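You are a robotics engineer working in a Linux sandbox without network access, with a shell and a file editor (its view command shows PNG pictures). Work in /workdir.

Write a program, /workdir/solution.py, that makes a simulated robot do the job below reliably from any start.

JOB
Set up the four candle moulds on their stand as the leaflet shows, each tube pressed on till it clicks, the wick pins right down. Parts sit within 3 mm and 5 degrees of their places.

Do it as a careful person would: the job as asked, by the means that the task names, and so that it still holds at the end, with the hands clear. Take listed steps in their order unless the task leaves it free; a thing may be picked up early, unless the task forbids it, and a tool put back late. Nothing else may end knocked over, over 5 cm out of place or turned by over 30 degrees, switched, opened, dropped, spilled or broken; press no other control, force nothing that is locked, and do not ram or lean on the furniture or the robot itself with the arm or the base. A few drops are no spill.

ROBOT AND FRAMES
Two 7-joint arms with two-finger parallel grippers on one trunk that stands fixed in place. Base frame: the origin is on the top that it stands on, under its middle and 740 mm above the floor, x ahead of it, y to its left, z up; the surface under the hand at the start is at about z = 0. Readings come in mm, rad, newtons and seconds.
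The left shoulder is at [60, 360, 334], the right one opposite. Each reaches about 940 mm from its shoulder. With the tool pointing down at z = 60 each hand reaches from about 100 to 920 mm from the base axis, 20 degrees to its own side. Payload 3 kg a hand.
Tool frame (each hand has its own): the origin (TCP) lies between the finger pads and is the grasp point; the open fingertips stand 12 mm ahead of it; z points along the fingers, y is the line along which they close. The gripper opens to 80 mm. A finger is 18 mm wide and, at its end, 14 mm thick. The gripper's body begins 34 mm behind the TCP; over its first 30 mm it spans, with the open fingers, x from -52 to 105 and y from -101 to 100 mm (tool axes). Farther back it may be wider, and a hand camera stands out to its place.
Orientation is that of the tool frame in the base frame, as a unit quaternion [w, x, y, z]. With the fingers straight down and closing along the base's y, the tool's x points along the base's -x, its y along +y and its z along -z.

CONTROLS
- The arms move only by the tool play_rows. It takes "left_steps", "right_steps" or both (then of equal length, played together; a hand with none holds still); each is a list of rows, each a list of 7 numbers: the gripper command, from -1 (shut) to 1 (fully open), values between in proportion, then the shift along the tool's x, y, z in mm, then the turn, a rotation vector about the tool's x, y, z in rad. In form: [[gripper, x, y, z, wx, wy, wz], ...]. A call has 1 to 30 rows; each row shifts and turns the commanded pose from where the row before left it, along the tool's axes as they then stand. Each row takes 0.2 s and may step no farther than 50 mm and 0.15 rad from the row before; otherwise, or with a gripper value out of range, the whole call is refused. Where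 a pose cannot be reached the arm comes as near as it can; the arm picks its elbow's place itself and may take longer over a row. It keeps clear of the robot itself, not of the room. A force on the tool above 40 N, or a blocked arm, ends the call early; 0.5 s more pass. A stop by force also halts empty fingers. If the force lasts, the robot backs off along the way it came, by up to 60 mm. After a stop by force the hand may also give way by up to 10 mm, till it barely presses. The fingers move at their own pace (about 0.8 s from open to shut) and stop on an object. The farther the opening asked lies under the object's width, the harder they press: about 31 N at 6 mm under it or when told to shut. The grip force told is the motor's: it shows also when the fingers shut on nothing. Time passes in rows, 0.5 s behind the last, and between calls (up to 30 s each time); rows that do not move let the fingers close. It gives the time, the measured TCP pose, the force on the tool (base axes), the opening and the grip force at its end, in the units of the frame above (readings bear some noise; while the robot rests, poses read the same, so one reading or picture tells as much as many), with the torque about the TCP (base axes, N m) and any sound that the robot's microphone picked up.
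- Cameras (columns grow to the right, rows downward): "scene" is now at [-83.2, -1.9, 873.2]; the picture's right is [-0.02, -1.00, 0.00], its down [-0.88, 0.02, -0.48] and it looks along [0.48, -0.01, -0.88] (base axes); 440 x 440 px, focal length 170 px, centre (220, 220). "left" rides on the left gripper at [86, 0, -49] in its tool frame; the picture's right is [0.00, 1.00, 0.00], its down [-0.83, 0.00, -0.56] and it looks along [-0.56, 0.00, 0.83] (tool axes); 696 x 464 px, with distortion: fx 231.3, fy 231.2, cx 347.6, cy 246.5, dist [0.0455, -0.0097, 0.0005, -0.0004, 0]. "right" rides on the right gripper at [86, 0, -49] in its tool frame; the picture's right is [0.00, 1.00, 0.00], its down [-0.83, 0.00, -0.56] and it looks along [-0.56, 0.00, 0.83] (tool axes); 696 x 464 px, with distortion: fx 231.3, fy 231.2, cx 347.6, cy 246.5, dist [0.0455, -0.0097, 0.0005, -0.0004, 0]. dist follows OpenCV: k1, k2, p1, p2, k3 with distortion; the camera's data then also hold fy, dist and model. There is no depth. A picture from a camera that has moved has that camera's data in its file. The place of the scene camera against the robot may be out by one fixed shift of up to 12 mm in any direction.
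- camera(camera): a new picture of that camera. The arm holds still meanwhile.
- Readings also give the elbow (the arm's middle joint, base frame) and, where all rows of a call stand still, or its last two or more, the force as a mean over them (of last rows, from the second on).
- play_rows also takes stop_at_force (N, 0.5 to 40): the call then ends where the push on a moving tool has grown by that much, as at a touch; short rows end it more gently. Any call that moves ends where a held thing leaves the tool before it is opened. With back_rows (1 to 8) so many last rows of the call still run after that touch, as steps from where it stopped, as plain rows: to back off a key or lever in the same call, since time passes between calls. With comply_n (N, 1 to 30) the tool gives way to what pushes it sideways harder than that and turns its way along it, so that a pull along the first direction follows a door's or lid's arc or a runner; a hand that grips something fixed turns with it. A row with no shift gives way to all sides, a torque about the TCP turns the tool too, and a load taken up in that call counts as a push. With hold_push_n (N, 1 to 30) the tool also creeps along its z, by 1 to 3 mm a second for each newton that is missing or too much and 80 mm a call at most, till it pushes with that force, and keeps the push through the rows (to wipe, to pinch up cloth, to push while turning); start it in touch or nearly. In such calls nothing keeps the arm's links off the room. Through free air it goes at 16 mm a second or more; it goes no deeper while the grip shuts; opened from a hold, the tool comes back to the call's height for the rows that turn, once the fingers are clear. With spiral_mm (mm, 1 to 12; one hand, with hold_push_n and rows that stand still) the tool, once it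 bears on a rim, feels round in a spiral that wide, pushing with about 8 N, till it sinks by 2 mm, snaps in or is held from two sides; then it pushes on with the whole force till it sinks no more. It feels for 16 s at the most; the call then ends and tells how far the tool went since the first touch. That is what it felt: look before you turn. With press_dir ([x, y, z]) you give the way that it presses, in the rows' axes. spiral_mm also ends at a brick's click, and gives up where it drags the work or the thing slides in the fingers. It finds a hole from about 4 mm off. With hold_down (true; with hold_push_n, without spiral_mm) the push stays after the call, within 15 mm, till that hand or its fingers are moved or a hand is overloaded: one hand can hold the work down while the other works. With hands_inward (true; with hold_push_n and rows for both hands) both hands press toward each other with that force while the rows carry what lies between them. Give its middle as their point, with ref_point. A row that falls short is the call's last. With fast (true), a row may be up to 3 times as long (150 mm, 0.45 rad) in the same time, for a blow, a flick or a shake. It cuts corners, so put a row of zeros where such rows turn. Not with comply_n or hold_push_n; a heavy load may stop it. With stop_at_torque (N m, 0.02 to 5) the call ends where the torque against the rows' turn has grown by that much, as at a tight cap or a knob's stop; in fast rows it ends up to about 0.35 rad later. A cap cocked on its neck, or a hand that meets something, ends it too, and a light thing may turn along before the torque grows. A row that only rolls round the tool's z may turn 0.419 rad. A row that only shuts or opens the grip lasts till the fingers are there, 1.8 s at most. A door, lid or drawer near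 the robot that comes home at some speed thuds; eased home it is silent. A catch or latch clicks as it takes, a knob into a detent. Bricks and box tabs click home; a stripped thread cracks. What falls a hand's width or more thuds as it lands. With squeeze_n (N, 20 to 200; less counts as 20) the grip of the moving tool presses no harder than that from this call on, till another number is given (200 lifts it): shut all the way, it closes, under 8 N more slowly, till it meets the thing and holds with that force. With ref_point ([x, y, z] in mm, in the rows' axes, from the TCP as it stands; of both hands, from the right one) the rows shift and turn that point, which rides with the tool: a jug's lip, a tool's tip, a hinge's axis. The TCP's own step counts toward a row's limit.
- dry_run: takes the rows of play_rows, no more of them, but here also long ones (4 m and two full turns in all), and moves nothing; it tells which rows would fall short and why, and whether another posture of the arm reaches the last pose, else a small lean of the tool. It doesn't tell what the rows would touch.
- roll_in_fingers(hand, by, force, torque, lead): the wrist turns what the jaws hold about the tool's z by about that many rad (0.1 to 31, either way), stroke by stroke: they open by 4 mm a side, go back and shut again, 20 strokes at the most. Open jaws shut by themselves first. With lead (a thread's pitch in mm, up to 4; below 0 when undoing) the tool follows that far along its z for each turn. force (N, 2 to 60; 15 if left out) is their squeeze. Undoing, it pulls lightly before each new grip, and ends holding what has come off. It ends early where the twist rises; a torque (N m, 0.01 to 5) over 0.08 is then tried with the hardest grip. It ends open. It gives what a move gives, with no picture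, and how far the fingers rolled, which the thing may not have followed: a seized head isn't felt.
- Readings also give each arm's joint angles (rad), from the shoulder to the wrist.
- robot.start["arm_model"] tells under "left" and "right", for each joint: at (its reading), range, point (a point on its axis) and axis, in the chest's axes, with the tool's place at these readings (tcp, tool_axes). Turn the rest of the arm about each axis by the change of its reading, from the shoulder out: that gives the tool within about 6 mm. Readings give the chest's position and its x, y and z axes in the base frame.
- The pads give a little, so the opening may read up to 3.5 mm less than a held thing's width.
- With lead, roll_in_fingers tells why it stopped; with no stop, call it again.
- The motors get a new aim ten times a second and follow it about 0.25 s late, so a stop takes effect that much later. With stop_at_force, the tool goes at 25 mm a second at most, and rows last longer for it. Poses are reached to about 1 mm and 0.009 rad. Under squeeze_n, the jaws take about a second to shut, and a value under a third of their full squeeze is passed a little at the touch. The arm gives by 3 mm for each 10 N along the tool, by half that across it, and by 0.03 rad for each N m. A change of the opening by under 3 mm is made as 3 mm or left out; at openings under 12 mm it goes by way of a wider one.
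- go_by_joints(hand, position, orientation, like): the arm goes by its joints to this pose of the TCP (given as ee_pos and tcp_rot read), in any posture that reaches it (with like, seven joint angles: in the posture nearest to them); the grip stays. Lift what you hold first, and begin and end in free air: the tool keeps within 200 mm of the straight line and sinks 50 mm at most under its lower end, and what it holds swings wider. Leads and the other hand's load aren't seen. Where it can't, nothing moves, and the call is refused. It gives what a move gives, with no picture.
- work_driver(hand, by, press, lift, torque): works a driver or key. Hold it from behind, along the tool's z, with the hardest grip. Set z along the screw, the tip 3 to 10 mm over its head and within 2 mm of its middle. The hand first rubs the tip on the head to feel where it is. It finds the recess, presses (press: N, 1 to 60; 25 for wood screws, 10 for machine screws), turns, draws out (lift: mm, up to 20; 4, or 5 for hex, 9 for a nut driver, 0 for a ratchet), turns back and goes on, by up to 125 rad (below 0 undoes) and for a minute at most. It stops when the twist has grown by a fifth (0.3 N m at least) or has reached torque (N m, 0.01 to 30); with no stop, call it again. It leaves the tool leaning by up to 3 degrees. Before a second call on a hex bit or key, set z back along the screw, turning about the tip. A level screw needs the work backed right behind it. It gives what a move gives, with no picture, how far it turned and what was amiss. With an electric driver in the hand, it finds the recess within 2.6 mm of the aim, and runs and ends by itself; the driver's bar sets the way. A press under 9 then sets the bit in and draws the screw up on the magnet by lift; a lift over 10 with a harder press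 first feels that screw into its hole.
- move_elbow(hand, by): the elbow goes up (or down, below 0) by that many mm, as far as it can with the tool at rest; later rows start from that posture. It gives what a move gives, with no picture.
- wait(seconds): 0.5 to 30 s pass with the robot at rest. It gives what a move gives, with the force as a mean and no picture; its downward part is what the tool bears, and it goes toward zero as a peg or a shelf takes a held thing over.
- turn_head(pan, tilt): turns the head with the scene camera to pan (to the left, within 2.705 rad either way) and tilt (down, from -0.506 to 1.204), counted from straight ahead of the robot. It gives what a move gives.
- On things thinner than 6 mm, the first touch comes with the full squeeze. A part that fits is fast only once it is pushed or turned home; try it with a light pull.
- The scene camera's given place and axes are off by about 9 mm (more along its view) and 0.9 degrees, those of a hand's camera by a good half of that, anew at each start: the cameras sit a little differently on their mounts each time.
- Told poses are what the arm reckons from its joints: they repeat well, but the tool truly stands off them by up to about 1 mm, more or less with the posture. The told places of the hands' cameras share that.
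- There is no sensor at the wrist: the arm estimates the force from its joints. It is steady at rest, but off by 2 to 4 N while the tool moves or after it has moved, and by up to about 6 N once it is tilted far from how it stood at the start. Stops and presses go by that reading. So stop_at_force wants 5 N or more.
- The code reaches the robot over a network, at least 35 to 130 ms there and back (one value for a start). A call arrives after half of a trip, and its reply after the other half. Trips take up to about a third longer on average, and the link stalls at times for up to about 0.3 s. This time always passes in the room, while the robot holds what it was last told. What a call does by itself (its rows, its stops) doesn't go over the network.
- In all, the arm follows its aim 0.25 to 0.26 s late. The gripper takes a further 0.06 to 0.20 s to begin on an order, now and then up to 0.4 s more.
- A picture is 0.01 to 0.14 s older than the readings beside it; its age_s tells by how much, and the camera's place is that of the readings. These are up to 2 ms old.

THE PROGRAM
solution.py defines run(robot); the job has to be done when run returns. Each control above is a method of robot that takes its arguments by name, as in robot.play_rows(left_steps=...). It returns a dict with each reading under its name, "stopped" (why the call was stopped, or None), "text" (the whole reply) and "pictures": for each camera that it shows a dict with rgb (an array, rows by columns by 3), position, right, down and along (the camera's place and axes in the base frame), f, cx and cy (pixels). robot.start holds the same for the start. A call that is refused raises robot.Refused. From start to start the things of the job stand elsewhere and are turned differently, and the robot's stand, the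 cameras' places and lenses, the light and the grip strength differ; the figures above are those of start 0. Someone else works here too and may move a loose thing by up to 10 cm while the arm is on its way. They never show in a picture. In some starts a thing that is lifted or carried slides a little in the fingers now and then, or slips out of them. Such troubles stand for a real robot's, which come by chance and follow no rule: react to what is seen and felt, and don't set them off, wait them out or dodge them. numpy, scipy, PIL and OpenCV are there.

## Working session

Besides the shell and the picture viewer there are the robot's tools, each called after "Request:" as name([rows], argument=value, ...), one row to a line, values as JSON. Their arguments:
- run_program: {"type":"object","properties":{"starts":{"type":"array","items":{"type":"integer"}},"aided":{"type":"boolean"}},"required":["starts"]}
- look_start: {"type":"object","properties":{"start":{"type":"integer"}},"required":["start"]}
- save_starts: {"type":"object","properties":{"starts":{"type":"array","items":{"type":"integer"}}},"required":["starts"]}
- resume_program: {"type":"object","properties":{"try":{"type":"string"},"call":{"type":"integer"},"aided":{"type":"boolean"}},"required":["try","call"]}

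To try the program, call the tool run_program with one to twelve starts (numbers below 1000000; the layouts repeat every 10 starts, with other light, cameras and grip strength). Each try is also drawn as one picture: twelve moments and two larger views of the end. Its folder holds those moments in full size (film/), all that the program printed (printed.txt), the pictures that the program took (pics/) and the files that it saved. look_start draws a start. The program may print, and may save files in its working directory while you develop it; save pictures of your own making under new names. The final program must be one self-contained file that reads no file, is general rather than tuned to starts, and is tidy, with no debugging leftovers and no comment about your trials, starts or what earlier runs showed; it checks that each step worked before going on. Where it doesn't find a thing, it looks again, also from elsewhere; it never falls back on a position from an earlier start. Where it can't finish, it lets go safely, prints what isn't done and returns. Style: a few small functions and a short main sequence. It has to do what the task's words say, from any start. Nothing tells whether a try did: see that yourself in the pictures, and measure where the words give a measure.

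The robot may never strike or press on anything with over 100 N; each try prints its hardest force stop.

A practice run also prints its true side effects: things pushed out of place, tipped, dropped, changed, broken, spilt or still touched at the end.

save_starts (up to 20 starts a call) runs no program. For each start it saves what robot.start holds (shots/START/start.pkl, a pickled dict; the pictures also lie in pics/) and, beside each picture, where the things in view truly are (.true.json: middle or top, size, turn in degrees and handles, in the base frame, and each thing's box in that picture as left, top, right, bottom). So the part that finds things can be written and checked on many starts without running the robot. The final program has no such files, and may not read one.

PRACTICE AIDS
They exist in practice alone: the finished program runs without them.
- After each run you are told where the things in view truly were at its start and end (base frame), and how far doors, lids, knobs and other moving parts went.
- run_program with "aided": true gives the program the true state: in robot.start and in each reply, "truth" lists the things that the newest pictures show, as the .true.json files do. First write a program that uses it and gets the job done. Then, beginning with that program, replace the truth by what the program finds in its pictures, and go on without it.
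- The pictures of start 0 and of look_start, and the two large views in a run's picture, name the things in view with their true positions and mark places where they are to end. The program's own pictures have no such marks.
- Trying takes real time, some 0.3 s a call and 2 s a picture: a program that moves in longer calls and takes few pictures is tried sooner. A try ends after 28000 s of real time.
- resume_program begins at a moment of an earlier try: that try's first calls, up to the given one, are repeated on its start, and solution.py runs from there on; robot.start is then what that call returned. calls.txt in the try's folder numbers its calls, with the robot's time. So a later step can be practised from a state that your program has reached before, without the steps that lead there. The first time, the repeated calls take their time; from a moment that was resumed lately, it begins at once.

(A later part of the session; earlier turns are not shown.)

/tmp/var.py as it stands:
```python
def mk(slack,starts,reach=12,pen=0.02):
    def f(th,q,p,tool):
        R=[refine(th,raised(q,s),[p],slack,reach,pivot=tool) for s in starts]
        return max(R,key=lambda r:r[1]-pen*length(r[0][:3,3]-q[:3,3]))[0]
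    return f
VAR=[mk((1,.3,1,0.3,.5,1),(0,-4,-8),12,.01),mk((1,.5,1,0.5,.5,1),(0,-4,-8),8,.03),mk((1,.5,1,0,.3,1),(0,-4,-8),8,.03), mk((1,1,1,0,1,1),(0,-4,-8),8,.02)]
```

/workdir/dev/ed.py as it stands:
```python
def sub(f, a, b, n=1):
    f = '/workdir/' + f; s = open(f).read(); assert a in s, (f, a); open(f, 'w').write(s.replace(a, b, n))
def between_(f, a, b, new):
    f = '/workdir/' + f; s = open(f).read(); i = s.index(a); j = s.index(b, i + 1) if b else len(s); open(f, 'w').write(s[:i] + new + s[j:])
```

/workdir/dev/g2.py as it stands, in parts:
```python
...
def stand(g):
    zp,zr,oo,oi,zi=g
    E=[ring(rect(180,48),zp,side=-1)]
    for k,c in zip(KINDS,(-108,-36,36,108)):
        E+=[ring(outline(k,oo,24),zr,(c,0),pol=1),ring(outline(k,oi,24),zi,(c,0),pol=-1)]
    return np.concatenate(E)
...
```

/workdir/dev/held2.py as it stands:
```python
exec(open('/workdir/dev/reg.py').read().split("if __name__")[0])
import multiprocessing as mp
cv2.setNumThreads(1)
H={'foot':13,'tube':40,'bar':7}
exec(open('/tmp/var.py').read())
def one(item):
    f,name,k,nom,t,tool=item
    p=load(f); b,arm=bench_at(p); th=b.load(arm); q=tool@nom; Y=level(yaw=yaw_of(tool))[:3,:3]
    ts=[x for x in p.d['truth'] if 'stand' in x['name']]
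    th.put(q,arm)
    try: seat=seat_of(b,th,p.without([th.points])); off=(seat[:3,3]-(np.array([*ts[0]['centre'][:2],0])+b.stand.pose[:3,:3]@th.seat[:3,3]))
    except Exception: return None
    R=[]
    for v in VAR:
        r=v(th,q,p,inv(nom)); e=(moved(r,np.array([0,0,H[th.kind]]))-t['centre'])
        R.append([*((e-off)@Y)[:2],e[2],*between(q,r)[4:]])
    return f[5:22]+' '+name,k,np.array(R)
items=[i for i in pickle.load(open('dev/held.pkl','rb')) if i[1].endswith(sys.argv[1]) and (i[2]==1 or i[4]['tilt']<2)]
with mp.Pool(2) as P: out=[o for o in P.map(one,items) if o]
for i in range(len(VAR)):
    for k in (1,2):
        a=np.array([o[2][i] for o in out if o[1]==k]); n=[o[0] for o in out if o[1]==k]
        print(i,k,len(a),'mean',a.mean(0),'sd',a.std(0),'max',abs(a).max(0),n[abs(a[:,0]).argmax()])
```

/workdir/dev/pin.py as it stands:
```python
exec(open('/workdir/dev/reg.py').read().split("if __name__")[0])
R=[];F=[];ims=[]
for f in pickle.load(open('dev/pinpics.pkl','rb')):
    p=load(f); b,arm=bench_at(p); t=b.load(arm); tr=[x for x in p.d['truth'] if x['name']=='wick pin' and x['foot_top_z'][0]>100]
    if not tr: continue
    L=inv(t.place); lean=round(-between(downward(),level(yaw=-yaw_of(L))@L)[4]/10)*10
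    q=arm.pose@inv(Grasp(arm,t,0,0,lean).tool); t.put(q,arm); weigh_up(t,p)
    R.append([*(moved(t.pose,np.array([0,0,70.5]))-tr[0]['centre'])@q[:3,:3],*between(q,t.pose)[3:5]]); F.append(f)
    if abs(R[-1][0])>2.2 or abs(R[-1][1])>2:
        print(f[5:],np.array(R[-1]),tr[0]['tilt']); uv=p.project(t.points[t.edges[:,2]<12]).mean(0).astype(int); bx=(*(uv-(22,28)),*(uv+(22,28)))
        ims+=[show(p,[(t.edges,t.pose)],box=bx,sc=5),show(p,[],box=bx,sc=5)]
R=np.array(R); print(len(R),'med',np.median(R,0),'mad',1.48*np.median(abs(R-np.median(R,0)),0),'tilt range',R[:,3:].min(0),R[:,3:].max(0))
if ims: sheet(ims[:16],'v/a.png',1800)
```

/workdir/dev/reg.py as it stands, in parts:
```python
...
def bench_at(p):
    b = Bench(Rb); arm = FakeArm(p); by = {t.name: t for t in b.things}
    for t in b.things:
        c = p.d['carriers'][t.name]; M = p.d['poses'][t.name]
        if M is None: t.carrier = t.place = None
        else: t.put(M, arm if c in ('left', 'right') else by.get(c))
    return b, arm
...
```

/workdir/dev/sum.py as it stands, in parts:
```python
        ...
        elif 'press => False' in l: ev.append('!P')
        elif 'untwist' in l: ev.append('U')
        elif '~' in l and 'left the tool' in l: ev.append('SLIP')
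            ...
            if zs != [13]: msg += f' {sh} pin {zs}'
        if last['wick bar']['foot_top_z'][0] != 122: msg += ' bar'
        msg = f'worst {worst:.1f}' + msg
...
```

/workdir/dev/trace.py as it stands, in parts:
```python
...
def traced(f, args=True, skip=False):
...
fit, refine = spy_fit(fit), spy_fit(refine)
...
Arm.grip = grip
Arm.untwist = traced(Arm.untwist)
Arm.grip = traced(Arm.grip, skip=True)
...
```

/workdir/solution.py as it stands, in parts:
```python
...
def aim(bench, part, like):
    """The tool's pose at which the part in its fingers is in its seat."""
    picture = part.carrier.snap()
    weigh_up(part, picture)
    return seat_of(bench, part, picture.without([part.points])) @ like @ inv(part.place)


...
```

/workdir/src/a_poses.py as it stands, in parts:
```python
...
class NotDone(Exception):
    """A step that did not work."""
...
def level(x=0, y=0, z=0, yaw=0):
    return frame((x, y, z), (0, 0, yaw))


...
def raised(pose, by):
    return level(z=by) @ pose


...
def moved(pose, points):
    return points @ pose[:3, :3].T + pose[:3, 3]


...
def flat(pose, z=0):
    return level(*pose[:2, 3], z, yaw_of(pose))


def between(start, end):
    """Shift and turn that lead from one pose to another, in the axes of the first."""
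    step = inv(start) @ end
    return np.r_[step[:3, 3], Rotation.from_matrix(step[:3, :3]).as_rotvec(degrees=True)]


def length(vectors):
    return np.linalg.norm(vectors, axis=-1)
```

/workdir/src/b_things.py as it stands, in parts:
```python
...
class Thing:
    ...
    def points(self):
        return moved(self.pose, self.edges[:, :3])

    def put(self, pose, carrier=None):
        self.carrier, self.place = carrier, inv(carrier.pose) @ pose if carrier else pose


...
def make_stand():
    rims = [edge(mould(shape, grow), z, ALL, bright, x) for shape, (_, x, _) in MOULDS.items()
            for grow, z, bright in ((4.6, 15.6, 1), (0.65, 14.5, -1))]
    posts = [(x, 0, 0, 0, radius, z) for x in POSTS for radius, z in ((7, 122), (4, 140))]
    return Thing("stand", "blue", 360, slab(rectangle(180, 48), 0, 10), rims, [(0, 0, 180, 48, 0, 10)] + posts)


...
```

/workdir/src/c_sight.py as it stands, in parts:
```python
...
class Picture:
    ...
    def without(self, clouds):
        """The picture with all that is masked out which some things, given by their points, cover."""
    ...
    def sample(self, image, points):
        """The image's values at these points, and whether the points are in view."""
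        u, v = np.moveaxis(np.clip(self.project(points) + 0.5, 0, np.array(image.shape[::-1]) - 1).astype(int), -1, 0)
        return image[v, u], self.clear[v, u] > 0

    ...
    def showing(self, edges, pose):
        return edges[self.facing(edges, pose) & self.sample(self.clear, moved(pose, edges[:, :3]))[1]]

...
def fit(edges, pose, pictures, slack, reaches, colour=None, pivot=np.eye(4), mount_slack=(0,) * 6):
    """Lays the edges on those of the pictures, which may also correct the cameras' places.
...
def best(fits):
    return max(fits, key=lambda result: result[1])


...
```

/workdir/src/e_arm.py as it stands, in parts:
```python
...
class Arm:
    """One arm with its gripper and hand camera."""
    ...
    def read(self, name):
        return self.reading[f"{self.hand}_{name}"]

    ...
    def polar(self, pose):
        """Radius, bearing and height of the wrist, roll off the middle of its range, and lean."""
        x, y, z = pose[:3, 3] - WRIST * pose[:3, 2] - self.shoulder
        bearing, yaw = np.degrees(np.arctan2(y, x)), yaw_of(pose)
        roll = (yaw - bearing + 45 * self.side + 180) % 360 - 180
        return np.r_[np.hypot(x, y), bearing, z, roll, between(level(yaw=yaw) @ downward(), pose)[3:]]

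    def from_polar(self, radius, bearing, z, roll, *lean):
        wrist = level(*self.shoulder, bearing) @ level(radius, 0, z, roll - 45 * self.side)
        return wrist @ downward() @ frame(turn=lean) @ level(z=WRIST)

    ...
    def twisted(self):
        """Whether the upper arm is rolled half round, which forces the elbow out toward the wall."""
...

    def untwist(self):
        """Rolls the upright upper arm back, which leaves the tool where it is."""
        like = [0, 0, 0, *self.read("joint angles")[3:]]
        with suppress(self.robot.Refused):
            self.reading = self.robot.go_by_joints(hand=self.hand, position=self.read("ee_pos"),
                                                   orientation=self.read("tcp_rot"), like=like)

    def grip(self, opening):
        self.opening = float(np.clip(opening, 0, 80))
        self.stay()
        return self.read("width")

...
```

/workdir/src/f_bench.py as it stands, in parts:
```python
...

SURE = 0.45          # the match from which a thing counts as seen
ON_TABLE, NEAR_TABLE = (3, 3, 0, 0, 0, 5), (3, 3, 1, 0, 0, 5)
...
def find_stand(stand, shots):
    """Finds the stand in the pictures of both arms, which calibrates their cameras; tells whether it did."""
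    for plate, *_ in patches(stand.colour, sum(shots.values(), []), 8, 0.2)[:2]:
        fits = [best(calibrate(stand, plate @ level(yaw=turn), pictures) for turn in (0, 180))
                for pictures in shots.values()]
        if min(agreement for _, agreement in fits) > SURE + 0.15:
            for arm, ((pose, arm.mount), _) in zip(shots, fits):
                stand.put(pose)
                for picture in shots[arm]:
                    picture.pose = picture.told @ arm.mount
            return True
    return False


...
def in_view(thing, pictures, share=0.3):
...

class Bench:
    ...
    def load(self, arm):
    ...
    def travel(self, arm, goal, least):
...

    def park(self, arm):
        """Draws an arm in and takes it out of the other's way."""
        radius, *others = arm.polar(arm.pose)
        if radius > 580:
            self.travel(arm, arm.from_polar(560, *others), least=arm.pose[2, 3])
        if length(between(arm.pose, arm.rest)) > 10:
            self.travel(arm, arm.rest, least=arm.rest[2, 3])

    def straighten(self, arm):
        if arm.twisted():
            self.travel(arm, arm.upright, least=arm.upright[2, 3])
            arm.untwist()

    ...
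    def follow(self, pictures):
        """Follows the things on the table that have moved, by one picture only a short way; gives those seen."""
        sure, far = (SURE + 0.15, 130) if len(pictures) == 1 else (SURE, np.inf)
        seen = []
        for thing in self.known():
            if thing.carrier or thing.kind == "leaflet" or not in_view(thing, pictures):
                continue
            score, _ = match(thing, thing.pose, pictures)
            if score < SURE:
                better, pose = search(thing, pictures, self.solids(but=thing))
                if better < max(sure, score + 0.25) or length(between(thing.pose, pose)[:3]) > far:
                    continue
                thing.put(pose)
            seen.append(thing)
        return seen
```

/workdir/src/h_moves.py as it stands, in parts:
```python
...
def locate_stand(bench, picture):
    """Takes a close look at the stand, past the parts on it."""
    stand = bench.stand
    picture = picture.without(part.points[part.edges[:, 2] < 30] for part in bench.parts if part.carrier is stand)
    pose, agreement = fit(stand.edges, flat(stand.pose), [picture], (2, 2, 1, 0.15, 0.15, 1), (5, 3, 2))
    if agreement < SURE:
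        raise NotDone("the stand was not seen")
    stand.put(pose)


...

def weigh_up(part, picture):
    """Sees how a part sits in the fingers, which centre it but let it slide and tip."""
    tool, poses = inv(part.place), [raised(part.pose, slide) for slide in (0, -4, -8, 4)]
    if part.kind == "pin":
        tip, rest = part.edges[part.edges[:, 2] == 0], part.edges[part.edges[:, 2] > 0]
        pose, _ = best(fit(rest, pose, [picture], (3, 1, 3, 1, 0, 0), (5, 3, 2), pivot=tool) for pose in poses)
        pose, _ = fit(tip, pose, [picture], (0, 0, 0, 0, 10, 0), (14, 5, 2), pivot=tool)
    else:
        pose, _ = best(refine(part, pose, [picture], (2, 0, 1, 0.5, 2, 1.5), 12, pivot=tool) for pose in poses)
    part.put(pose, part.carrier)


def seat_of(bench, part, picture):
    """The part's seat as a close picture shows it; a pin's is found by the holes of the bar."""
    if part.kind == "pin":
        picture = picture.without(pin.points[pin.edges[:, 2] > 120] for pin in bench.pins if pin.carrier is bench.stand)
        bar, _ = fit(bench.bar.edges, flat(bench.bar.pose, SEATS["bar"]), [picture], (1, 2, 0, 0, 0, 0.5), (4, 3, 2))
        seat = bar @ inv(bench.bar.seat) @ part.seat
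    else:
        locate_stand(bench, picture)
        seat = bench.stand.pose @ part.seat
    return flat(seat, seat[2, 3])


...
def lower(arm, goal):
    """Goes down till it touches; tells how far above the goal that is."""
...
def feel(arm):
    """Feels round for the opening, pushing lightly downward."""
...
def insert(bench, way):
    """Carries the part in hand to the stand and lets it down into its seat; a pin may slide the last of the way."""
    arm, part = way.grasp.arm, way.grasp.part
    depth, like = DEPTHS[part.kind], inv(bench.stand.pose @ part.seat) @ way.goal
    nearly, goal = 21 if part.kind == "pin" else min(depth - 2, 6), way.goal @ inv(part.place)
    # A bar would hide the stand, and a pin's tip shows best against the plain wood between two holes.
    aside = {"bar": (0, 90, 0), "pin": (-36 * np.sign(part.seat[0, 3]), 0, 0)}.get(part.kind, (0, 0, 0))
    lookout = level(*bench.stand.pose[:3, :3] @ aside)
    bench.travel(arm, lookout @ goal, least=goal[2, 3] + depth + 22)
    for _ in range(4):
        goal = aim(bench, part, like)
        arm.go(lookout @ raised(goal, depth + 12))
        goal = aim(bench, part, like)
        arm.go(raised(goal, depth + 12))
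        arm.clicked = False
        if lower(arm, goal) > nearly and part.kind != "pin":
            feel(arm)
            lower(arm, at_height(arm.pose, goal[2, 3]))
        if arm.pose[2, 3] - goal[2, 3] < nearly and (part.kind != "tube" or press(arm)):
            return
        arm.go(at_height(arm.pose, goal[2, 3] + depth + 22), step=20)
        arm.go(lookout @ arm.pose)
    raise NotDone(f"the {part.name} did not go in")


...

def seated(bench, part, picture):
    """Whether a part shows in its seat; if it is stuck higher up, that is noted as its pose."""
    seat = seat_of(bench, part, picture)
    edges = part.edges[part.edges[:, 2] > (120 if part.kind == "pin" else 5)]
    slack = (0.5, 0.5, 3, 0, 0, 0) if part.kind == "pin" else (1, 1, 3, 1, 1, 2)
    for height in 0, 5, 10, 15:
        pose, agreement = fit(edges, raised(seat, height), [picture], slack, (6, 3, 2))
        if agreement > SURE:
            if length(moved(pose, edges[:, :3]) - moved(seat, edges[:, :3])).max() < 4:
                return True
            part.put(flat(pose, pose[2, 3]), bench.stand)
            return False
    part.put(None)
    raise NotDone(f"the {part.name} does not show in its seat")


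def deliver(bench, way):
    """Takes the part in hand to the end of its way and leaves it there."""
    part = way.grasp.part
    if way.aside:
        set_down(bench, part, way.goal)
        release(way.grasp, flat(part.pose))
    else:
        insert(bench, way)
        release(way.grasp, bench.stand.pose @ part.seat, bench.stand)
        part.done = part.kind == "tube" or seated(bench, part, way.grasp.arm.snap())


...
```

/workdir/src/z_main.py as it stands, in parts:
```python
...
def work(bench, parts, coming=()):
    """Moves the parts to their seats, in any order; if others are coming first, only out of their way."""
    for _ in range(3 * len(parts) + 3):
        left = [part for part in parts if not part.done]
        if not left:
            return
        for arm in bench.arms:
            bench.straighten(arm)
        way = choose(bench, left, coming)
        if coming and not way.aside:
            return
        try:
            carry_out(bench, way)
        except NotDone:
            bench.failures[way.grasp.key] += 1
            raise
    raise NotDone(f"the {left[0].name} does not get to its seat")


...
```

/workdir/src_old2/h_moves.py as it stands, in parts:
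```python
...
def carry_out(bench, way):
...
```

View /workdir/v/a.png

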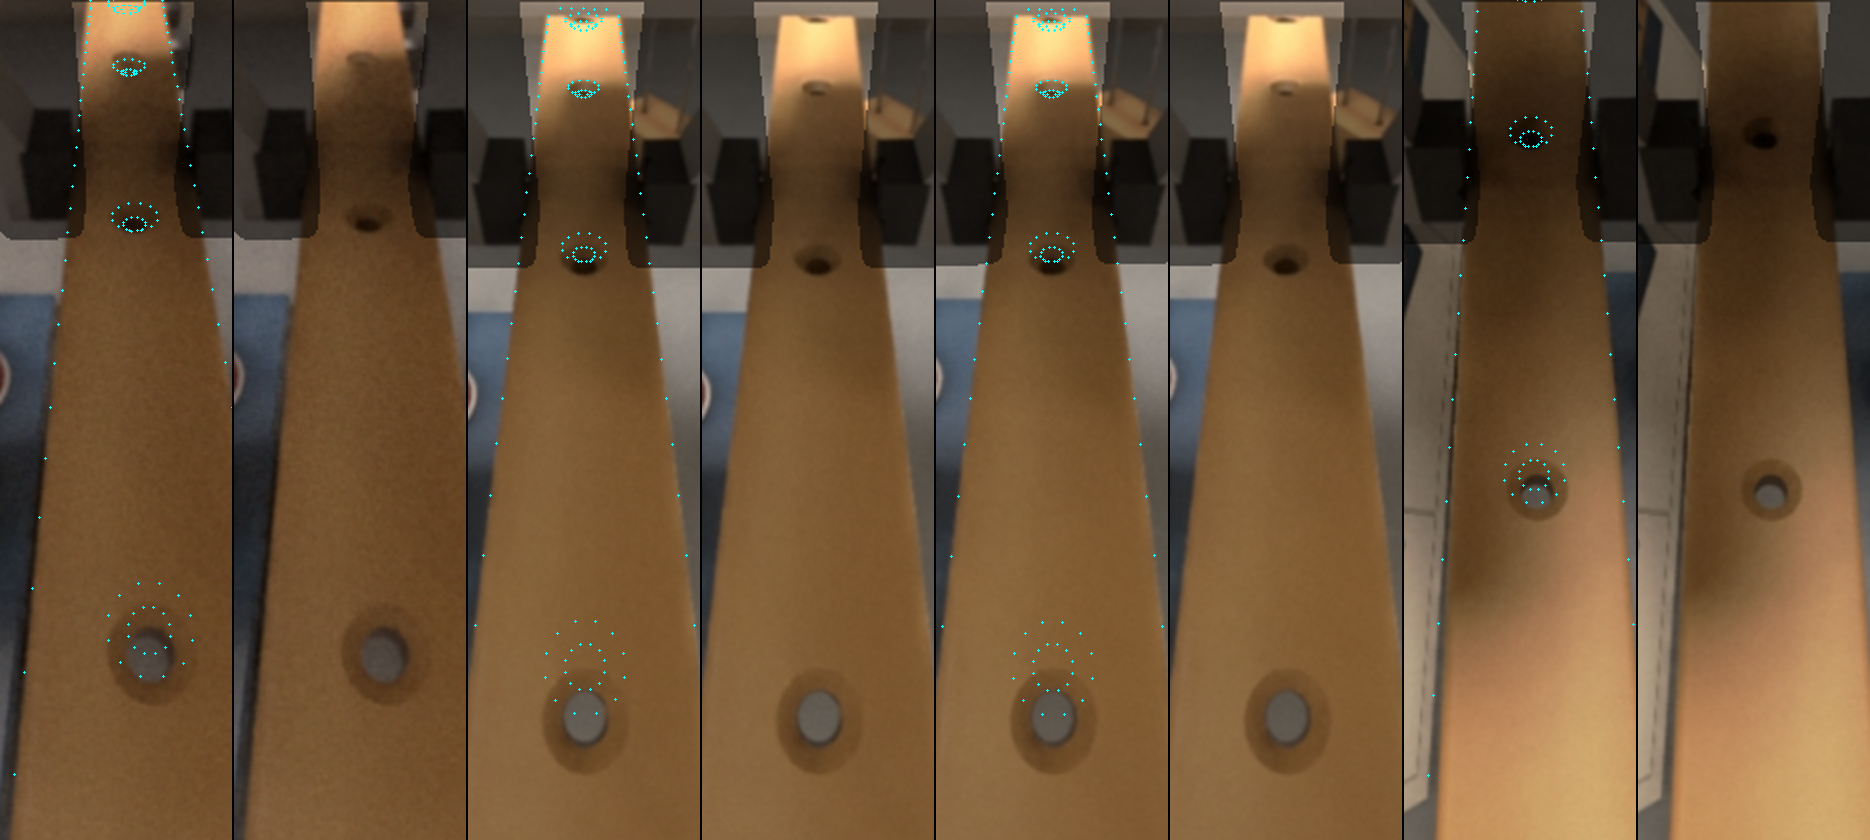

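```bash
cd /workdir; python - <<'E'
exec(open('dev/ed.py').read())
between_('src/c_sight.py','''    if thing.kind == "bar":
        crosswise''',None,'''    shifts = range(-8, 9, 2) if thing.kind == "bar" else (0,)
    return best(fit(thing.edges, pose @ level(x), pictures, slack, (3, 2, 2), **options) for x in shifts)


''')
E
tail -12 src/c_sight.py; sed -i '$d' /tmp/var.py; cat >> /tmp/var.py <<'E'
VAR=[mk((1,.5,1,0.5,.5,1),(0,-4,-8),8,.03),mk((1,.5,1,0.5,.5,1),(0,-4,-8),8,.01),mk((1,.5,1,0.5,1,1),(0,-4,-8),8,.02)]
E
time python dev/held2.py bar
```

```text
def best(fits):
    return max(fits, key=lambda result: result[1])


def refine(thing, pose, pictures, slack, reach=6, **options):
    """Fits a thing roughly by its colour, then exactly by all its edges; a bar's holes are sought along it."""
    pose, _ = fit(thing.outline, pose, pictures, slack, (reach, reach / 2), thing.colour, **options)
    shifts = range(-8, 9, 2) if thing.kind == "bar" else (0,)
    return best(fit(thing.edges, pose @ level(x), pictures, slack, (3, 2, 2), **options) for x in shifts)


0 1 25 mean [ 0.37 -0.16 -0.1  -0.06 -0.09] sd [0.63 0.69 0.71 0.39 0.26] max [1.74 1.43 2.53 1.29 0.64] 020_start107/p058 wick bar
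0 2 23 mean [ 0.27  0.13  0.16 -0.07 -0.09] sd [0.67 0.6  0.77 0.36 0.25] max [1.69 1.53 3.46 1.26 0.68] 017_start0/p062_r wick bar
1 1 25 mean [ 0.37 -0.16 -0.1  -0.06 -0.09] sd [0.63 0.69 0.71 0.39 0.26] max [1.74 1.43 2.53 1.29 0.64] 020_start107/p058 wick bar
1 2 23 mean [ 0.27  0.13  0.16 -0.07 -0.09] sd [0.67 0.6  0.77 0.36 0.25] max [1.69 1.53 3.46 1.26 0.68] 017_start0/p062_r wick bar
2 1 25 mean [ 0.36 -0.17 -0.25 -0.13 -0.08] sd [0.95 0.66 0.49 0.7  0.25] max [2.62 1.43 1.27 3.01 0.5 ] 016_start7/p058_r wick bar
2 2 23 mean [ 0.3   0.1   0.01 -0.18 -0.08] sd [0.67 0.55 0.31 0.62 0.22] max [1.63 1.51 0.7  2.92 0.42] 017_start0/p062_r wick bar
real	1m11.596s
user	2m18.549s
sys	0m0.652s
```

```bash
cd /workdir; python - <<'E'
exec(open('dev/ed.py').read())
between_('src/h_moves.py','def weigh_up','def seat_of','''def weigh_up(part, picture):
    """Sees how a part sits in the fingers, in which it may have slid down and tipped."""
    tool, tip = inv(part.place), part.edges[:, 2] == 0
    poses = [raised(part.pose, -slide) for slide in (0, 4, 8)]
    if part.kind == "pin":
        fits = [fit(part.edges[~tip], pose, [picture], (3, 1, 3, 1, 0, 0), (5, 3, 2), pivot=tool) for pose in poses]
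    else:
        fits = [refine(part, pose, [picture], (1, 0.5, 1, 0.5, 1, 1), 8, pivot=tool) for pose in poses]
    pose, _ = best((pose, agreement - 0.02 * length(between(part.pose, pose)[:3])) for pose, agreement in fits)
    if part.kind == "pin":
        pose, _ = fit(part.edges[tip], pose, [picture], (0, 0, 0, 0, 10, 0), (14, 5, 2), pivot=tool)
    part.put(pose, part.carrier)


''')
sub('src/h_moves.py','''        if lower(arm, goal) > nearly and part.kind != "pin":
            feel(arm)
''','''        if lower(arm, goal) > nearly:
            if part.kind != "pin":
                feel(arm)
''')
E
python dev/pin.py | tail -4
cat > /tmp/p.py <<'E'
exec(open('/workdir/dev/reg.py').read().split("if __name__")[0])
import multiprocessing as mp
cv2.setNumThreads(1)
def one(f):
    p=load(f); b,arm=bench_at(p)
    c=[x for x in b.parts if x.carrier is b.stand]
    if not c: return
    k=[x for x in c if x.kind=='pin'] or [x for x in c if x.kind=='bar'] or [x for x in c if x.kind=='tube'] or c
    t=min(k,key=lambda x:length(x.pose[:2,3]-arm.pose[:2,3]))
    if t.kind=='tube' or (length(t.pose[:2,3]-arm.pose[:2,3])>20 and t.kind!='bar'): return
    seat=seat_of(b,t,p); E=t.edges[t.edges[:,2]>(120 if t.kind=='pin' else 5)]
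    r=best(fit(E,raised(seat,k),[p],(2,1,3,0,0,0) if t.kind=='pin' else (1,1,2,2,2,2),(6,3,2)) for k in (0,4,8,12,16))
    d=moved(r[0],E[:,:3])-moved(seat,E[:,:3])
    return t.kind,r[1],d[:,2].max(),length(d[:,:2]).max(),f[5:22],[(x['foot_top_z'],x['tilt']) for x in p.d['truth'] if x['name']==t.name]
with mp.Pool(2) as P: out=[o for o in P.map(one,sorted(glob.glob('runs/02[0-4]*/p*deliver.pkl')+glob.glob('runs/02[0-4]*/p*carry_out.pkl')+glob.glob('runs/017*/p*carry_out.pkl'))) if o]
for k in ('foot','bar','pin'):
    a=np.array([x[1:4] for x in out if x[0]==k]); print(k,len(a),'5%',np.percentile(a,5,0),'med',np.median(a,0),'95%',np.percentile(a,95,0))
for o in out:
    if o[1]<.7 or o[2]>2.5 or o[3]>3: print(o[0],np.array(o[1:4]),*o[4:])
E
python /tmp/p.py
```

```text
020_start107/p123_left_aim.pkl [ 4.3   0.34 -4.07  0.12  1.61] 2
020_start107/p124_left_aim.pkl [ 4.56  0.19 -4.31  0.14  1.68] 2
023_start8/p028_left_aim.pkl [-2.47 -0.67  2.43  0.03  0.46] 1
174 med [ 0.16  0.02 -0.08 -0.03 -0.32] mad [0.65 0.48 0.58 0.25 0.45] tilt range [-0.59 -3.5 ] [0.69 4.36]
foot 111 5% [0.78 0.05 0.27] med [0.93 0.54 0.67] 95% [1.   1.49 1.14]
bar 23 5% [ 0.8  -0.    0.24] med [0.89 0.43 0.87] 95% [0.96 0.98 1.33]
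pin 93 5% [ 0.89 -0.77  0.34] med [0.92 0.24 0.76] 95% [0.97 1.14 1.43]
foot [0.48 1.32 2.56] 020_start100/p036 [([11.0, 37.0], 180)]
pin [0.92 3.2  0.89] 023_start8/p032_l []
foot [0.5  2.15 1.01] 024_start114/p032 [([11.0, 42.0], 6)]
pin [0.94 2.56 1.6 ] 024_start114/p062 []
```

```bash
cd /workdir; python - <<'E'
exec(open('dev/ed.py').read())
between_('src/h_moves.py','def weigh_up','def seat_of','''def weigh_up(part, picture):
    """Sees how a part sits in the fingers, in which it may have slid down and tipped."""
    tool, poses = inv(part.place), [raised(part.pose, -slide) for slide in (0, 4, 8)]
    if part.kind == "pin":
        tip, rest = part.edges[part.edges[:, 2] == 0], part.edges[part.edges[:, 2] > 0]
        pose, _ = best(fit(rest, pose, [picture], (3, 1, 3, 1, 0, 0), (5, 3, 2), pivot=tool) for pose in poses)
        pose, _ = fit(tip, pose, [picture], (0, 0, 0, 0, 10, 0), (14, 5, 2), pivot=tool)
    else:
        fits = [refine(part, pose, [picture], (1, 0.5, 1, 0.5, 1, 1), 8, pivot=tool) for pose in poses]
        pose, _ = best((pose, agreement - 0.02 * length(between(part.pose, pose)[:3])) for pose, agreement in fits)
    part.put(pose, part.carrier)


''')
between_('src/h_moves.py','def seated','def deliver','''def seated(bench, part, picture):
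    """Whether a part shows in its seat; if it is stuck on the way there, that is noted as its pose."""
    seat = seat_of(bench, part, picture)
    edges = part.edges[part.edges[:, 2] > (120 if part.kind == "pin" else 5)]
    slack = (2, 1, 3, 0, 0, 0) if part.kind == "pin" else (1, 1, 2, 2, 2, 2)
    pose, agreement = best(fit(edges, raised(seat, height), [picture], slack, (6, 3, 2)) for height in range(0, 21, 4))
    if agreement < SURE:
        part.put(None)
        raise NotDone(f"the {part.name} does not show in its seat")
    part.put(flat(pose, max(pose[2, 3], seat[2, 3])), bench.stand)
    if agreement < CERTAIN or length(moved(pose, edges[:, :3]) - moved(seat, edges[:, :3])).max() > 4:
        return False
    part.put(bench.stand.pose @ part.seat, bench.stand)
    return True


''')
sub('src/f_bench.py','SURE = 0.45          # the match from which a thing counts as seen','SURE, CERTAIN = 0.45, 0.6      # the matches from which a thing counts as seen, and as seen beyond doubt')
sub('src/f_bench.py','> SURE + 0.15:','> CERTAIN:')
sub('src/f_bench.py','(SURE + 0.15, 130)','(CERTAIN, 130)')
between_('src/f_bench.py','    def park','    def straighten','''    def park(self, arm):
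        """Takes an arm out of the other's way, drawing it in first if it is stretched toward the wall."""
        radius, bearing, *others = arm.polar(arm.pose)
        if radius > 580 and abs(bearing) < 55:
            self.travel(arm, arm.from_polar(560, bearing, *others), least=arm.pose[2, 3])
        if length(between(arm.pose, arm.rest)) > 10:
            self.travel(arm, arm.rest, least=arm.rest[2, 3])

''')
between_('src/e_arm.py','    def untwist','    def grip','''    def swing(self, goal, joints):
        """Goes by the joints, into the posture nearest to these angles."""
        x, y, z, w = Rotation.from_matrix(goal[:3, :3]).as_quat().tolist()
        with suppress(self.robot.Refused):
            self.reading = self.robot.go_by_joints(hand=self.hand, position=goal[:3, 3].tolist(),
                                                   orientation=[w, x, y, z], like=joints)

''')
sub('src/f_bench.py','''    def straighten(self, arm):
        if arm.twisted():''','''    def straighten(self, arm):
        """Rolls a twisted upper arm back, where it stands upright and the tool can stay in place."""
        if arm.twisted():''')
sub('src/f_bench.py','arm.untwist()','arm.swing(arm.pose, [0, 0, 0, *arm.read("joint angles")[3:]])')
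sub('src/z_main.py','''    for arm in bench.arms:
        bench.park(arm)
''','''    for arm in bench.arms:
        try:
            bench.park(arm)
        except NotDone:
            arm.swing(arm.rest, arm.read("joint angles"))
            bench.park(arm)
''')
sub('dev/trace.py','Arm.untwist = traced(Arm.untwist)','Arm.swing = traced(Arm.swing)')
sub('dev/sum.py',"'untwist' in l","' swing ' in l")
sub('dev/sum.py',"!= 122: msg","not in (121, 122): msg")
E
cat > /tmp/x.py <<'E'
_seated = seated
REDO = ['square foot', 'wick bar', "round mould's pin", "oval mould's pin", 'oval foot']
def seated(bench, part, picture):
    r = _seated(bench, part, picture)
    if part.name in REDO: REDO.remove(part.name); return False
    return r
E
./mk.sh dev/trace.py /tmp/x.py
```

```text
1319 solution.py
```

Request:
run_program(starts=[114,115,116], aided=true)

```text
start 114: the program ran to its end; ended at 763 s after 676 calls; force stops 0; side effects: none; picture: runs/025_start114/film.png
truly, at the start (base frame, mm): candle mould stand middle [292.0, 49.0, 70.0], turned -92.0 degrees; round foot middle [376.0, 285.0, 13.0], turned -74.0 degrees; square foot middle [152.0, 247.0, 13.0], turned -124.0 degrees; hexagonal foot middle [423.0, 365.0, 13.0], turned -100.0 degrees; oval foot middle [190.0, 341.0, 13.0], turned -83.0 degrees; wick bar middle [186.0, 11.0, 7.0], turned -86.0 degrees; wick pin middle [530.0, 406.0, 77.0], turned -100.0 degrees; wick pin middle [523.0, 367.0, 77.0], turned -100.0 degrees; wick pin middle [516.0, 327.0, 77.0], turned -100.0 degrees; wick pin middle [509.0, 288.0, 77.0], turned -100.0 degrees; round tube middle [170.0, -292.0, 40.0], turned -113.0 degrees; square tube middle [438.0, -239.0, 40.0], turned -126.0 degrees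; hexagonal tube middle [259.0, -184.0, 40.0], turned -79.0 degrees; oval tube middle [443.0, -153.0, 40.0], turned -126.0 degrees; hexagonal candle middle [660.0, -380.0, 41.0], turned -90.0 degrees; square candle middle [660.0, -460.0, 41.0], turned -70.0 degrees
truly, at the end (base frame, mm): candle mould stand middle [292.0, 49.0, 70.0], turned -92.0 degrees; round foot middle [295.0, 156.0, 24.0], turned -70.0 degrees; square foot middle [292.0, 85.0, 24.0], turned -92.0 degrees; hexagonal foot middle [290.0, 13.0, 24.0], turned -152.0 degrees; oval foot middle [288.0, -58.0, 24.0], turned -92.0 degrees; wick bar middle [291.0, 48.0, 129.0], turned 88.0 degrees; wick pin middle [288.0, -60.0, 84.0], turned -92.0 degrees; wick pin middle [290.0, 12.0, 84.0], turned -92.0 degrees; wick pin middle [294.0, 156.0, 84.0], turned -92.0 degrees; round tube middle [295.0, 156.0, 67.0], turned -175.0 degrees; square tube middle [292.0, 85.0, 67.0], turned -92.0 degrees; hexagonal tube middle [290.0, 13.0, 67.0], turned -92.0 degrees; oval tube middle [288.0, -58.0, 67.0], turned -92.0 degrees; pin block middle [517.0, 347.0, 25.0], turned -100.0 degrees; square candle middle [660.0, -460.0, 41.0], turned -70.0 degrees
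All four moulds are set up.

start 115: the program ran to its end; ended at 776 s after 634 calls; force stops 0; side effects: none; picture: runs/025_start115/film.png
truly, at the start (base frame, mm): candle mould stand middle [265.0, 39.0, 70.0], turned -94.0 degrees; round foot middle [311.0, 288.0, 13.0], turned -92.0 degrees; square foot middle [222.0, 287.0, 13.0], turned -72.0 degrees; hexagonal foot middle [314.0, 397.0, 13.0], turned -74.0 degrees; wick bar middle [141.0, 56.0, 7.0], turned -97.0 degrees; wick pin middle [451.0, 377.0, 77.0], turned -104.0 degrees; wick pin middle [442.0, 339.0, 77.0], turned -104.0 degrees; wick pin middle [432.0, 300.0, 77.0], turned -104.0 degrees; wick pin middle [423.0, 261.0, 77.0], turned -104.0 degrees; round tube middle [296.0, -308.0, 40.0], turned -107.0 degrees; square tube middle [409.0, -276.0, 40.0], turned -85.0 degrees; hexagonal tube middle [185.0, -210.0, 40.0], turned -123.0 degrees; oval tube middle [335.0, -206.0, 40.0], turned -84.0 degrees; leaflet middle [575.0, -87.0, 133.0], turned -90.0 degrees; pin block middle [436.0, 318.0, 25.0], turned -104.0 degrees
truly, at the end (base frame, mm): candle mould stand middle [265.0, 39.0, 70.0], turned -94.0 degrees; round foot middle [272.0, 147.0, 24.0], turned -87.0 degrees; square foot middle [268.0, 75.0, 24.0], turned -94.0 degrees; hexagonal foot middle [263.0, 3.0, 24.0], turned -154.0 degrees; oval foot middle [258.0, -68.0, 24.0], turned -91.0 degrees; wick bar middle [265.0, 40.0, 129.0], turned -94.0 degrees; wick pin middle [258.0, -68.0, 84.0], turned -95.0 degrees; wick pin middle [262.0, 4.0, 84.0], turned -117.0 degrees; round tube middle [272.0, 147.0, 67.0], turned 180.0 degrees; square tube middle [268.0, 75.0, 67.0], turned -4.0 degrees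; hexagonal tube middle [263.0, 3.0, 67.0], turned -34.0 degrees; oval tube middle [258.0, -68.0, 67.0], turned -91.0 degrees; pin block middle [435.0, 319.0, 25.0], turned -104.0 degrees; square candle middle [610.0, -510.0, 41.0], turned -70.0 degrees; hexagonal candle middle [610.0, -430.0, 41.0], turned -90.0 degrees
All four moulds are set up.

start 116: the program ran to its end; ended at 874 s after 752 calls; force stops 0; side effects: none; picture: runs/025_start116/film.png
truly, at the start (base frame, mm): candle mould stand middle [257.0, 0.0, 70.0], turned -99.0 degrees; round foot middle [301.0, 253.0, 13.0], turned -77.0 degrees; square foot middle [223.0, 276.0, 13.0], turned -112.0 degrees; hexagonal foot middle [318.0, 345.0, 13.0], turned -85.0 degrees; oval foot middle [145.0, 243.0, 13.0], turned -59.0 degrees; wick bar middle [133.0, -51.0, 7.0], turned -94.0 degrees; wick pin middle [405.0, 385.0, 77.0], turned -65.0 degrees; wick pin middle [422.0, 349.0, 77.0], turned -65.0 degrees; wick pin middle [439.0, 313.0, 77.0], turned -65.0 degrees; wick pin middle [456.0, 277.0, 77.0], turned -65.0 degrees; round tube middle [186.0, -297.0, 40.0], turned -102.0 degrees; square tube middle [419.0, -338.0, 40.0], turned -119.0 degrees; hexagonal tube middle [233.0, -252.0, 40.0], turned -81.0 degrees; oval tube middle [406.0, -217.0, 40.0], turned -109.0 degrees; leaflet middle [575.0, -122.0, 133.0], turned -90.0 degrees; pin block middle [430.0, 330.0, 25.0], turned -65.0 degrees
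truly, at the end (base frame, mm): candle mould stand middle [257.0, 0.0, 70.0], turned -99.0 degrees; round foot middle [273.0, 107.0, 24.0], turned 61.0 degrees; square foot middle [262.0, 35.0, 24.0], turned 171.0 degrees; hexagonal foot middle [251.0, -36.0, 24.0], turned -98.0 degrees; oval foot middle [241.0, -107.0, 24.0], turned 81.0 degrees; wick bar middle [256.0, 0.0, 129.0], turned -98.0 degrees; wick pin middle [251.0, -35.0, 83.0], turned -99.0 degrees; wick pin middle [241.0, -107.0, 83.0], turned -99.0 degrees; round tube middle [273.0, 107.0, 67.0], turned -166.0 degrees; square tube middle [262.0, 35.0, 67.0], turned -99.0 degrees; hexagonal tube middle [251.0, -36.0, 67.0], turned -158.0 degrees; oval tube middle [241.0, -107.0, 67.0], turned -98.0 degrees; pin block middle [430.0, 330.0, 25.0], turned -65.0 degrees; square candle middle [610.0, -510.0, 41.0], turned -70.0 degrees; hexagonal candle middle [610.0, -430.0, 41.0], turned -90.0 degrees
Trouble: the stand was not seen.
All four moulds are set up.
```

```bash
cd /workdir; python dev/sum.py '025_*'; grep -B7 -A14 "RAISED in" runs/025_start116/log.txt | cut -c1-220 | head -40
```

```text
start114  roufR squfR squfR hexfL ovafR> ovafL ovafL wicbL> routL squtR hextL ovatR wicbR wicbR roupL!119 roupR squpL hexpL ovapL ovapL | minag 0.71 worst 1.3 cpu 96.1 elb 445.0
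start115  roufR squfR squfR@ hexfLm hexfLm hexfL ovafR> ovafL ovafL wicbL> routL squtR hextL ovatL@ wicbL wicbR roupR roupR squpL hexpL ovapL ovapL!14 | minag 0.66 worst 0.9 cpu 90.9 elb 452.0
start116  roufRm roufR roufR squfR squfR hexfR ovafR> ovafR ovafL wicbL> routL# routL squtR hextL ovatR wicbR wicbR roupL roupR squpL hexpL ovapL ovapL!120 | minag 0.44 worst 1.0 cpu 102. elb 435.0
 353.5 #316  carry_out  <round tube left cost 69 lean 45 shift 0 askew -0 [ 184.1 -295.8   73.8]@-172.0 -> [274.4 107.5 100.8]@126.3>
 366.9 #317   grip left 62.22 => 61.60
 378.3 #325   fit46 match round tube [-1.8  0.3  0.   0.   0.   1. ] agree 0.78 [ 185.9 -296.3    0. ]@173.9 ([186.0, -297.0, 40.0], -102.0, 0, 0.0)
 383.2 #328   grip left 0 => 47.20
 384.4 #329   deliver  <round tube left cost 69 lean 45 shift 0 askew -0 [ 184.1 -295.8   73.8]@-172.0 -> [274.4 107.5 100.8]@126.3>
 389.0 #333    fit47 weigh [-0.1  0.3 -0.3  0.1  0.9 -0. ] [275.1 107.6 155.3]@126.1 ([275.0, 107.0], 156.0, -165.0, 1)
 389.0 #333    fit47 locate_stand stand [ 1.2 -1.5  0.  -0.  -0.   0.2] agree 0.44 [256.4  -0.3   0. ]@-98.5 ([257.0, 0.0, 70.0], -99.0, 0, 0.0)
 389.0 #333   RAISED in deliver NotDone('the stand was not seen')
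 389.0 #333  withdraw 
 394.8 #338   fit48 weigh [ 0.1 -0.4 -0.1 -0.2 -0.1  0.1] [ 186.7 -295.3  154.6]@-170.9 ([187.0, -296.0], 155.0, -102.0, 1)
 398.1 #340    ~ [186.9, -296.5, 73.8] [-3.7, 0.8, 1.9] 47.2 stopped in row 5 (left hand): touch
 398.1 #340   lower => -0.46
 399.0 #341   grip left 61.20 => 61.20
 401.8 #343   grip right 68.20 => 68.20
 412.0 #349  survey 
 483.4 #406   FOUND round tube [ 186.5 -295.3    0. ]@176.0 None [('0.82', 'round', 'None'), ('0.18', 'round', 'stand')]
 483.4 #413  DRY 3 {'l12B': 3}
 483.4 #413  carry_out  <round tube left cost 41 lean 30 shift 0 askew -0 [ 186.5 -295.3   73.9]@-169.0 -> [274.4 107.5 100.8]@126.3>
 488.8 #414   grip left 62.22 => 61.20
 500.0 #421   fit59 match round tube [-0.1  1.2 -0.3  0.   0.  -1.3] agree 0.99 [ 186.5 -296.4   -0.3]@174.7 ([186.0, -297.0, 40.0], -102.0, 0, 0.0)
 501.6 #423   fit60 match round tube [ 0.3 -0.  -0.3  0.   0.   0. ] agree 0.62 [ 186.2 -296.4   -0.3]@174.7 ([186.0, -297.0, 40.0], -102.0, 0, 0.0)
 507.2 #426   grip left 0 => 47.60
```

```bash
cd /workdir; cat > /tmp/p.py <<'E'
exec(open('/workdir/dev/reg.py').read().split("if __name__")[0])
import multiprocessing as mp
cv2.setNumThreads(1)
def one(f):
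    p=load(f); b,arm=bench_at(p); t=b.load(arm)
    if not t or t.kind=='pin': return
    q=p.without([t.points]); st=b.stand
    q=q.without(part.points[part.edges[:, 2] < 30] for part in b.parts if part.carrier is st)
    r=fit(st.edges,flat(st.pose),[q],(2,2,1,.15,.15,1),(5,3,2)); return len(q.showing(st.edges,st.pose)),q.sample(q.clear,st.points)[1].mean(),r[1],f[5:22],t.name
with mp.Pool(2) as P: out=[o for o in P.map(one,sorted(glob.glob('runs/02[45]*/p*aim.pkl'))) if o]
print(len(out),len(make_stand().edges)); [print(o[0],round(o[1],2),round(o[2],2),*o[3:]) for o in sorted(out)[:6]+sorted(out,key=lambda o:o[2])[:6]]
E
python /tmp/p.py
```

```text
231 546
19 0.07 0.44 025_start116/p047 round tube
36 0.12 0.85 024_start114/p038 round tube
36 0.12 0.82 025_start114/p044 round tube
41 0.12 0.87 025_start114/p045 round tube
41 0.12 0.91 024_start114/p039 round tube
43 0.14 0.89 024_start118/p051 wick bar
19 0.07 0.44 025_start116/p047 round tube
80 0.23 0.47 024_start119/p044 hexagonal tube
83 0.24 0.51 024_start110/p041 hexagonal tube
75 0.22 0.52 024_start112/p068 hexagonal tube
226 0.51 0.59 024_start114/p018 square foot
61 0.2 0.59 024_start112/p075 wick bar
```

```bash
cd /workdir; python - <<'E'
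exec(open('dev/ed.py').read())
sub('src/h_moves.py','''    if agreement < SURE:
        raise NotDone("the stand was not seen")
    stand.put(pose)
''','''    if agreement > SURE:
        stand.put(pose)
    elif agreement < SURE / 2 and in_view(stand, [picture], 0.15):
        raise NotDone("the stand was not seen")
''')
sub('src/h_moves.py','"""Takes a close look at the stand, past the parts on it."""','"""Takes a close look at the stand, as far as it shows past the parts on it."""')
E
grep -B4 -A8 "lower => 1[12][0-9]" runs/025_start114/log.txt | cut -c14-190 | head -24; grep -B3 -A4 "first touch" runs/025_start115/log.txt | cut -c14-230
```

```text
  fit68 seat_of wick bar [-1.2  0.5  0.   0.   0.   0. ] agree 0.80 [291.4  47.7 122. ]@-91.7 ([292.0, 49.0, 129.0], 88.0, 0, 122.0)
  fit69 weigh [-0.4  0.7  0.6  0.2  0.1 -0. ] [292.9 119.8 149.1]@-91.5 ([294.0, 121.0], 149.0, -92.0, 1)
  fit69 seat_of wick bar [-1.4  0.9  0.   0.   0.   0. ] agree 0.82 [291.9  47.9 122. ]@-91.7 ([292.0, 49.0, 129.0], 88.0, 0, 122.0)
   ~ [296.2, 154.7, 272.4] [-1.0, -0.3, 2.4] 14.8 stopped in row 5 (left hand): touch
  lower => 119.71
   ~ [296.3, 154.0, 152.5] [-1.4, 1.2, 3.4] 14.8 stopped in row 26 (left hand): touch
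  lower => -0.19
  grip left 29.94 => 29.80
   fit70 seat_of wick bar [-1.5  0.9  0.   0.   0.   0.1] agree 0.85 [291.9  48.1 122. ]@-91.6 ([292.0, 48.0, 129.0], 88.0, 0, 122.0)
  seated => True
carry_out  <round mould's pin right cost 34 lean -0 shift 0 askew -0 [294.1 154.5 150.8]@88.3 -> [294.1 154.5 150.8]@88.3>
 grip right 29.94 => 29.80
 grip right 0 => 15.00
  fit21 locate_stand stand [-0.   0.4 -0.4 -0.   0.1 -0.1] agree 0.83 [264.3  40.3  -0.4]@-94.3 ([265.0, 39.0, 70.0], -94.0, 0, 0.0)
   ~ [267.0, 76.5, 32.3] [-0.3, -0.8, -0.1] 43.5 stopped in row 5 (right hand): touch
  lower => 3.71
  ~ [267.9, 76.3, 29.5] [-1.1, -0.4, -0.5] 43.5 the right tool went since the first touch: [0.7, -0.4, -2.7] stopped in row 1 (right hand): it sank and bears again, or is held from two sides
   ~ [268.0, 76.2, 29.4] [-1.5, 0.1, -0.3] 43.5 stopped in row 2 (right hand): touch
  lower => 0.81
  grip right 58.20 => 58.50
   fit22 locate_stand stand [ 0.  -0.1 -0.8 -0.   0.1 -0. ] agree 0.93 [264.2  40.2  -0.8]@-94.3 ([265.0, 39.0, 70.0], -94.0, 0, 0.0)

  fit60 locate_stand stand [-0.1  0.4 -0.5 -0.  -0.  -0.1] agree 0.74 [265.8  39.4  -0.5]@-94.1 ([265.0, 39.0, 70.0], -94.0, 0, 0.0)
   ~ [257.9, -67.9, 107.1] [-1.1, 1.9, -3.9] 37.7 stopped in row 5 (left hand): touch
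  lower => 8.14
  ~ [254.2, -66.9, 100.2] [4.8, -3.0, 6.5] 37.7 the left tool went since the first touch: [-4.0, 1.7, -0.4]
   ~ [254.9, -66.7, 99.1] [-1.2, -0.3, 0.5] 37.7 heard: snap stopped in row 2 (left hand): touch
  lower => 0.14
  press => True
  grip left 52.25 => 52.70
```

```bash
cd /workdir; for f in runs/*/log.txt; do awk -v F=$f '/carry_out +</{c=$0} /LOSS|~.*left the tool/{sub(/.*</,"",c); split(c,a," "); s=$0; sub(/^ *[0-9.]+ #[0-9]+ +/,"",s); print substr(F,6,12), a[1],a[2],a[3], substr(s,1,150)}' $f; done | awk '{k=$1$2$3; if(k!=p) print; p=k}'; ls -d runs/*/ | wc -l
```

```text
009_start9/l square foot right ~ [177.3, 231.5, 166.8] [0.8, -0.5, 2.7] 2.1 ['heard: thud', 'stopped in row 3 (right hand): the held thing left the tool; the commanded pose is now t
011_start9/l oval foot left ~ [360.5, 280.2, 129.4] [0.7, 0.2, -1.9] 0.6 stopped in row 2 (left hand): the held thing left the tool
016_start2/l hexagonal foot left ~ [348.5, 364.6, 40.6] [0.4, 0.2, -3.0] 15.8 stopped in row 3 (left hand): the held thing left the tool
017_start2/l wick bar right ~ [156.5, 81.2, 132.9] [-1.8, 0.2, 0.5] 0.0 stopped in row 3 (right hand): the held thing left the tool
017_start9/l oval tube left ~ [393.3, -209.6, 101.1] [1.3, 1.0, -0.8] 5.1 stopped in row 5 (left hand): the held thing left the tool
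020_start100 square foot right LOSS 2.6 s after grip at [297.7, 291.7, 20.6] truth [('square foot', [287.0, 269.0, 13.0], 180)]
020_start108 square foot right LOSS 2.7 s after grip at [340.5, 299.6, 18.2] truth []
023_start8/l fallen pin's shaft LOSS 2.7 s after grip at [371.5, 318.1, 15.4] truth [('wick pin', [364.0, 290.0, 6.0], 88)]
024_start112 square foot right LOSS 2.7 s after grip at [227.7, 271.7, 19.9] truth []
75
```

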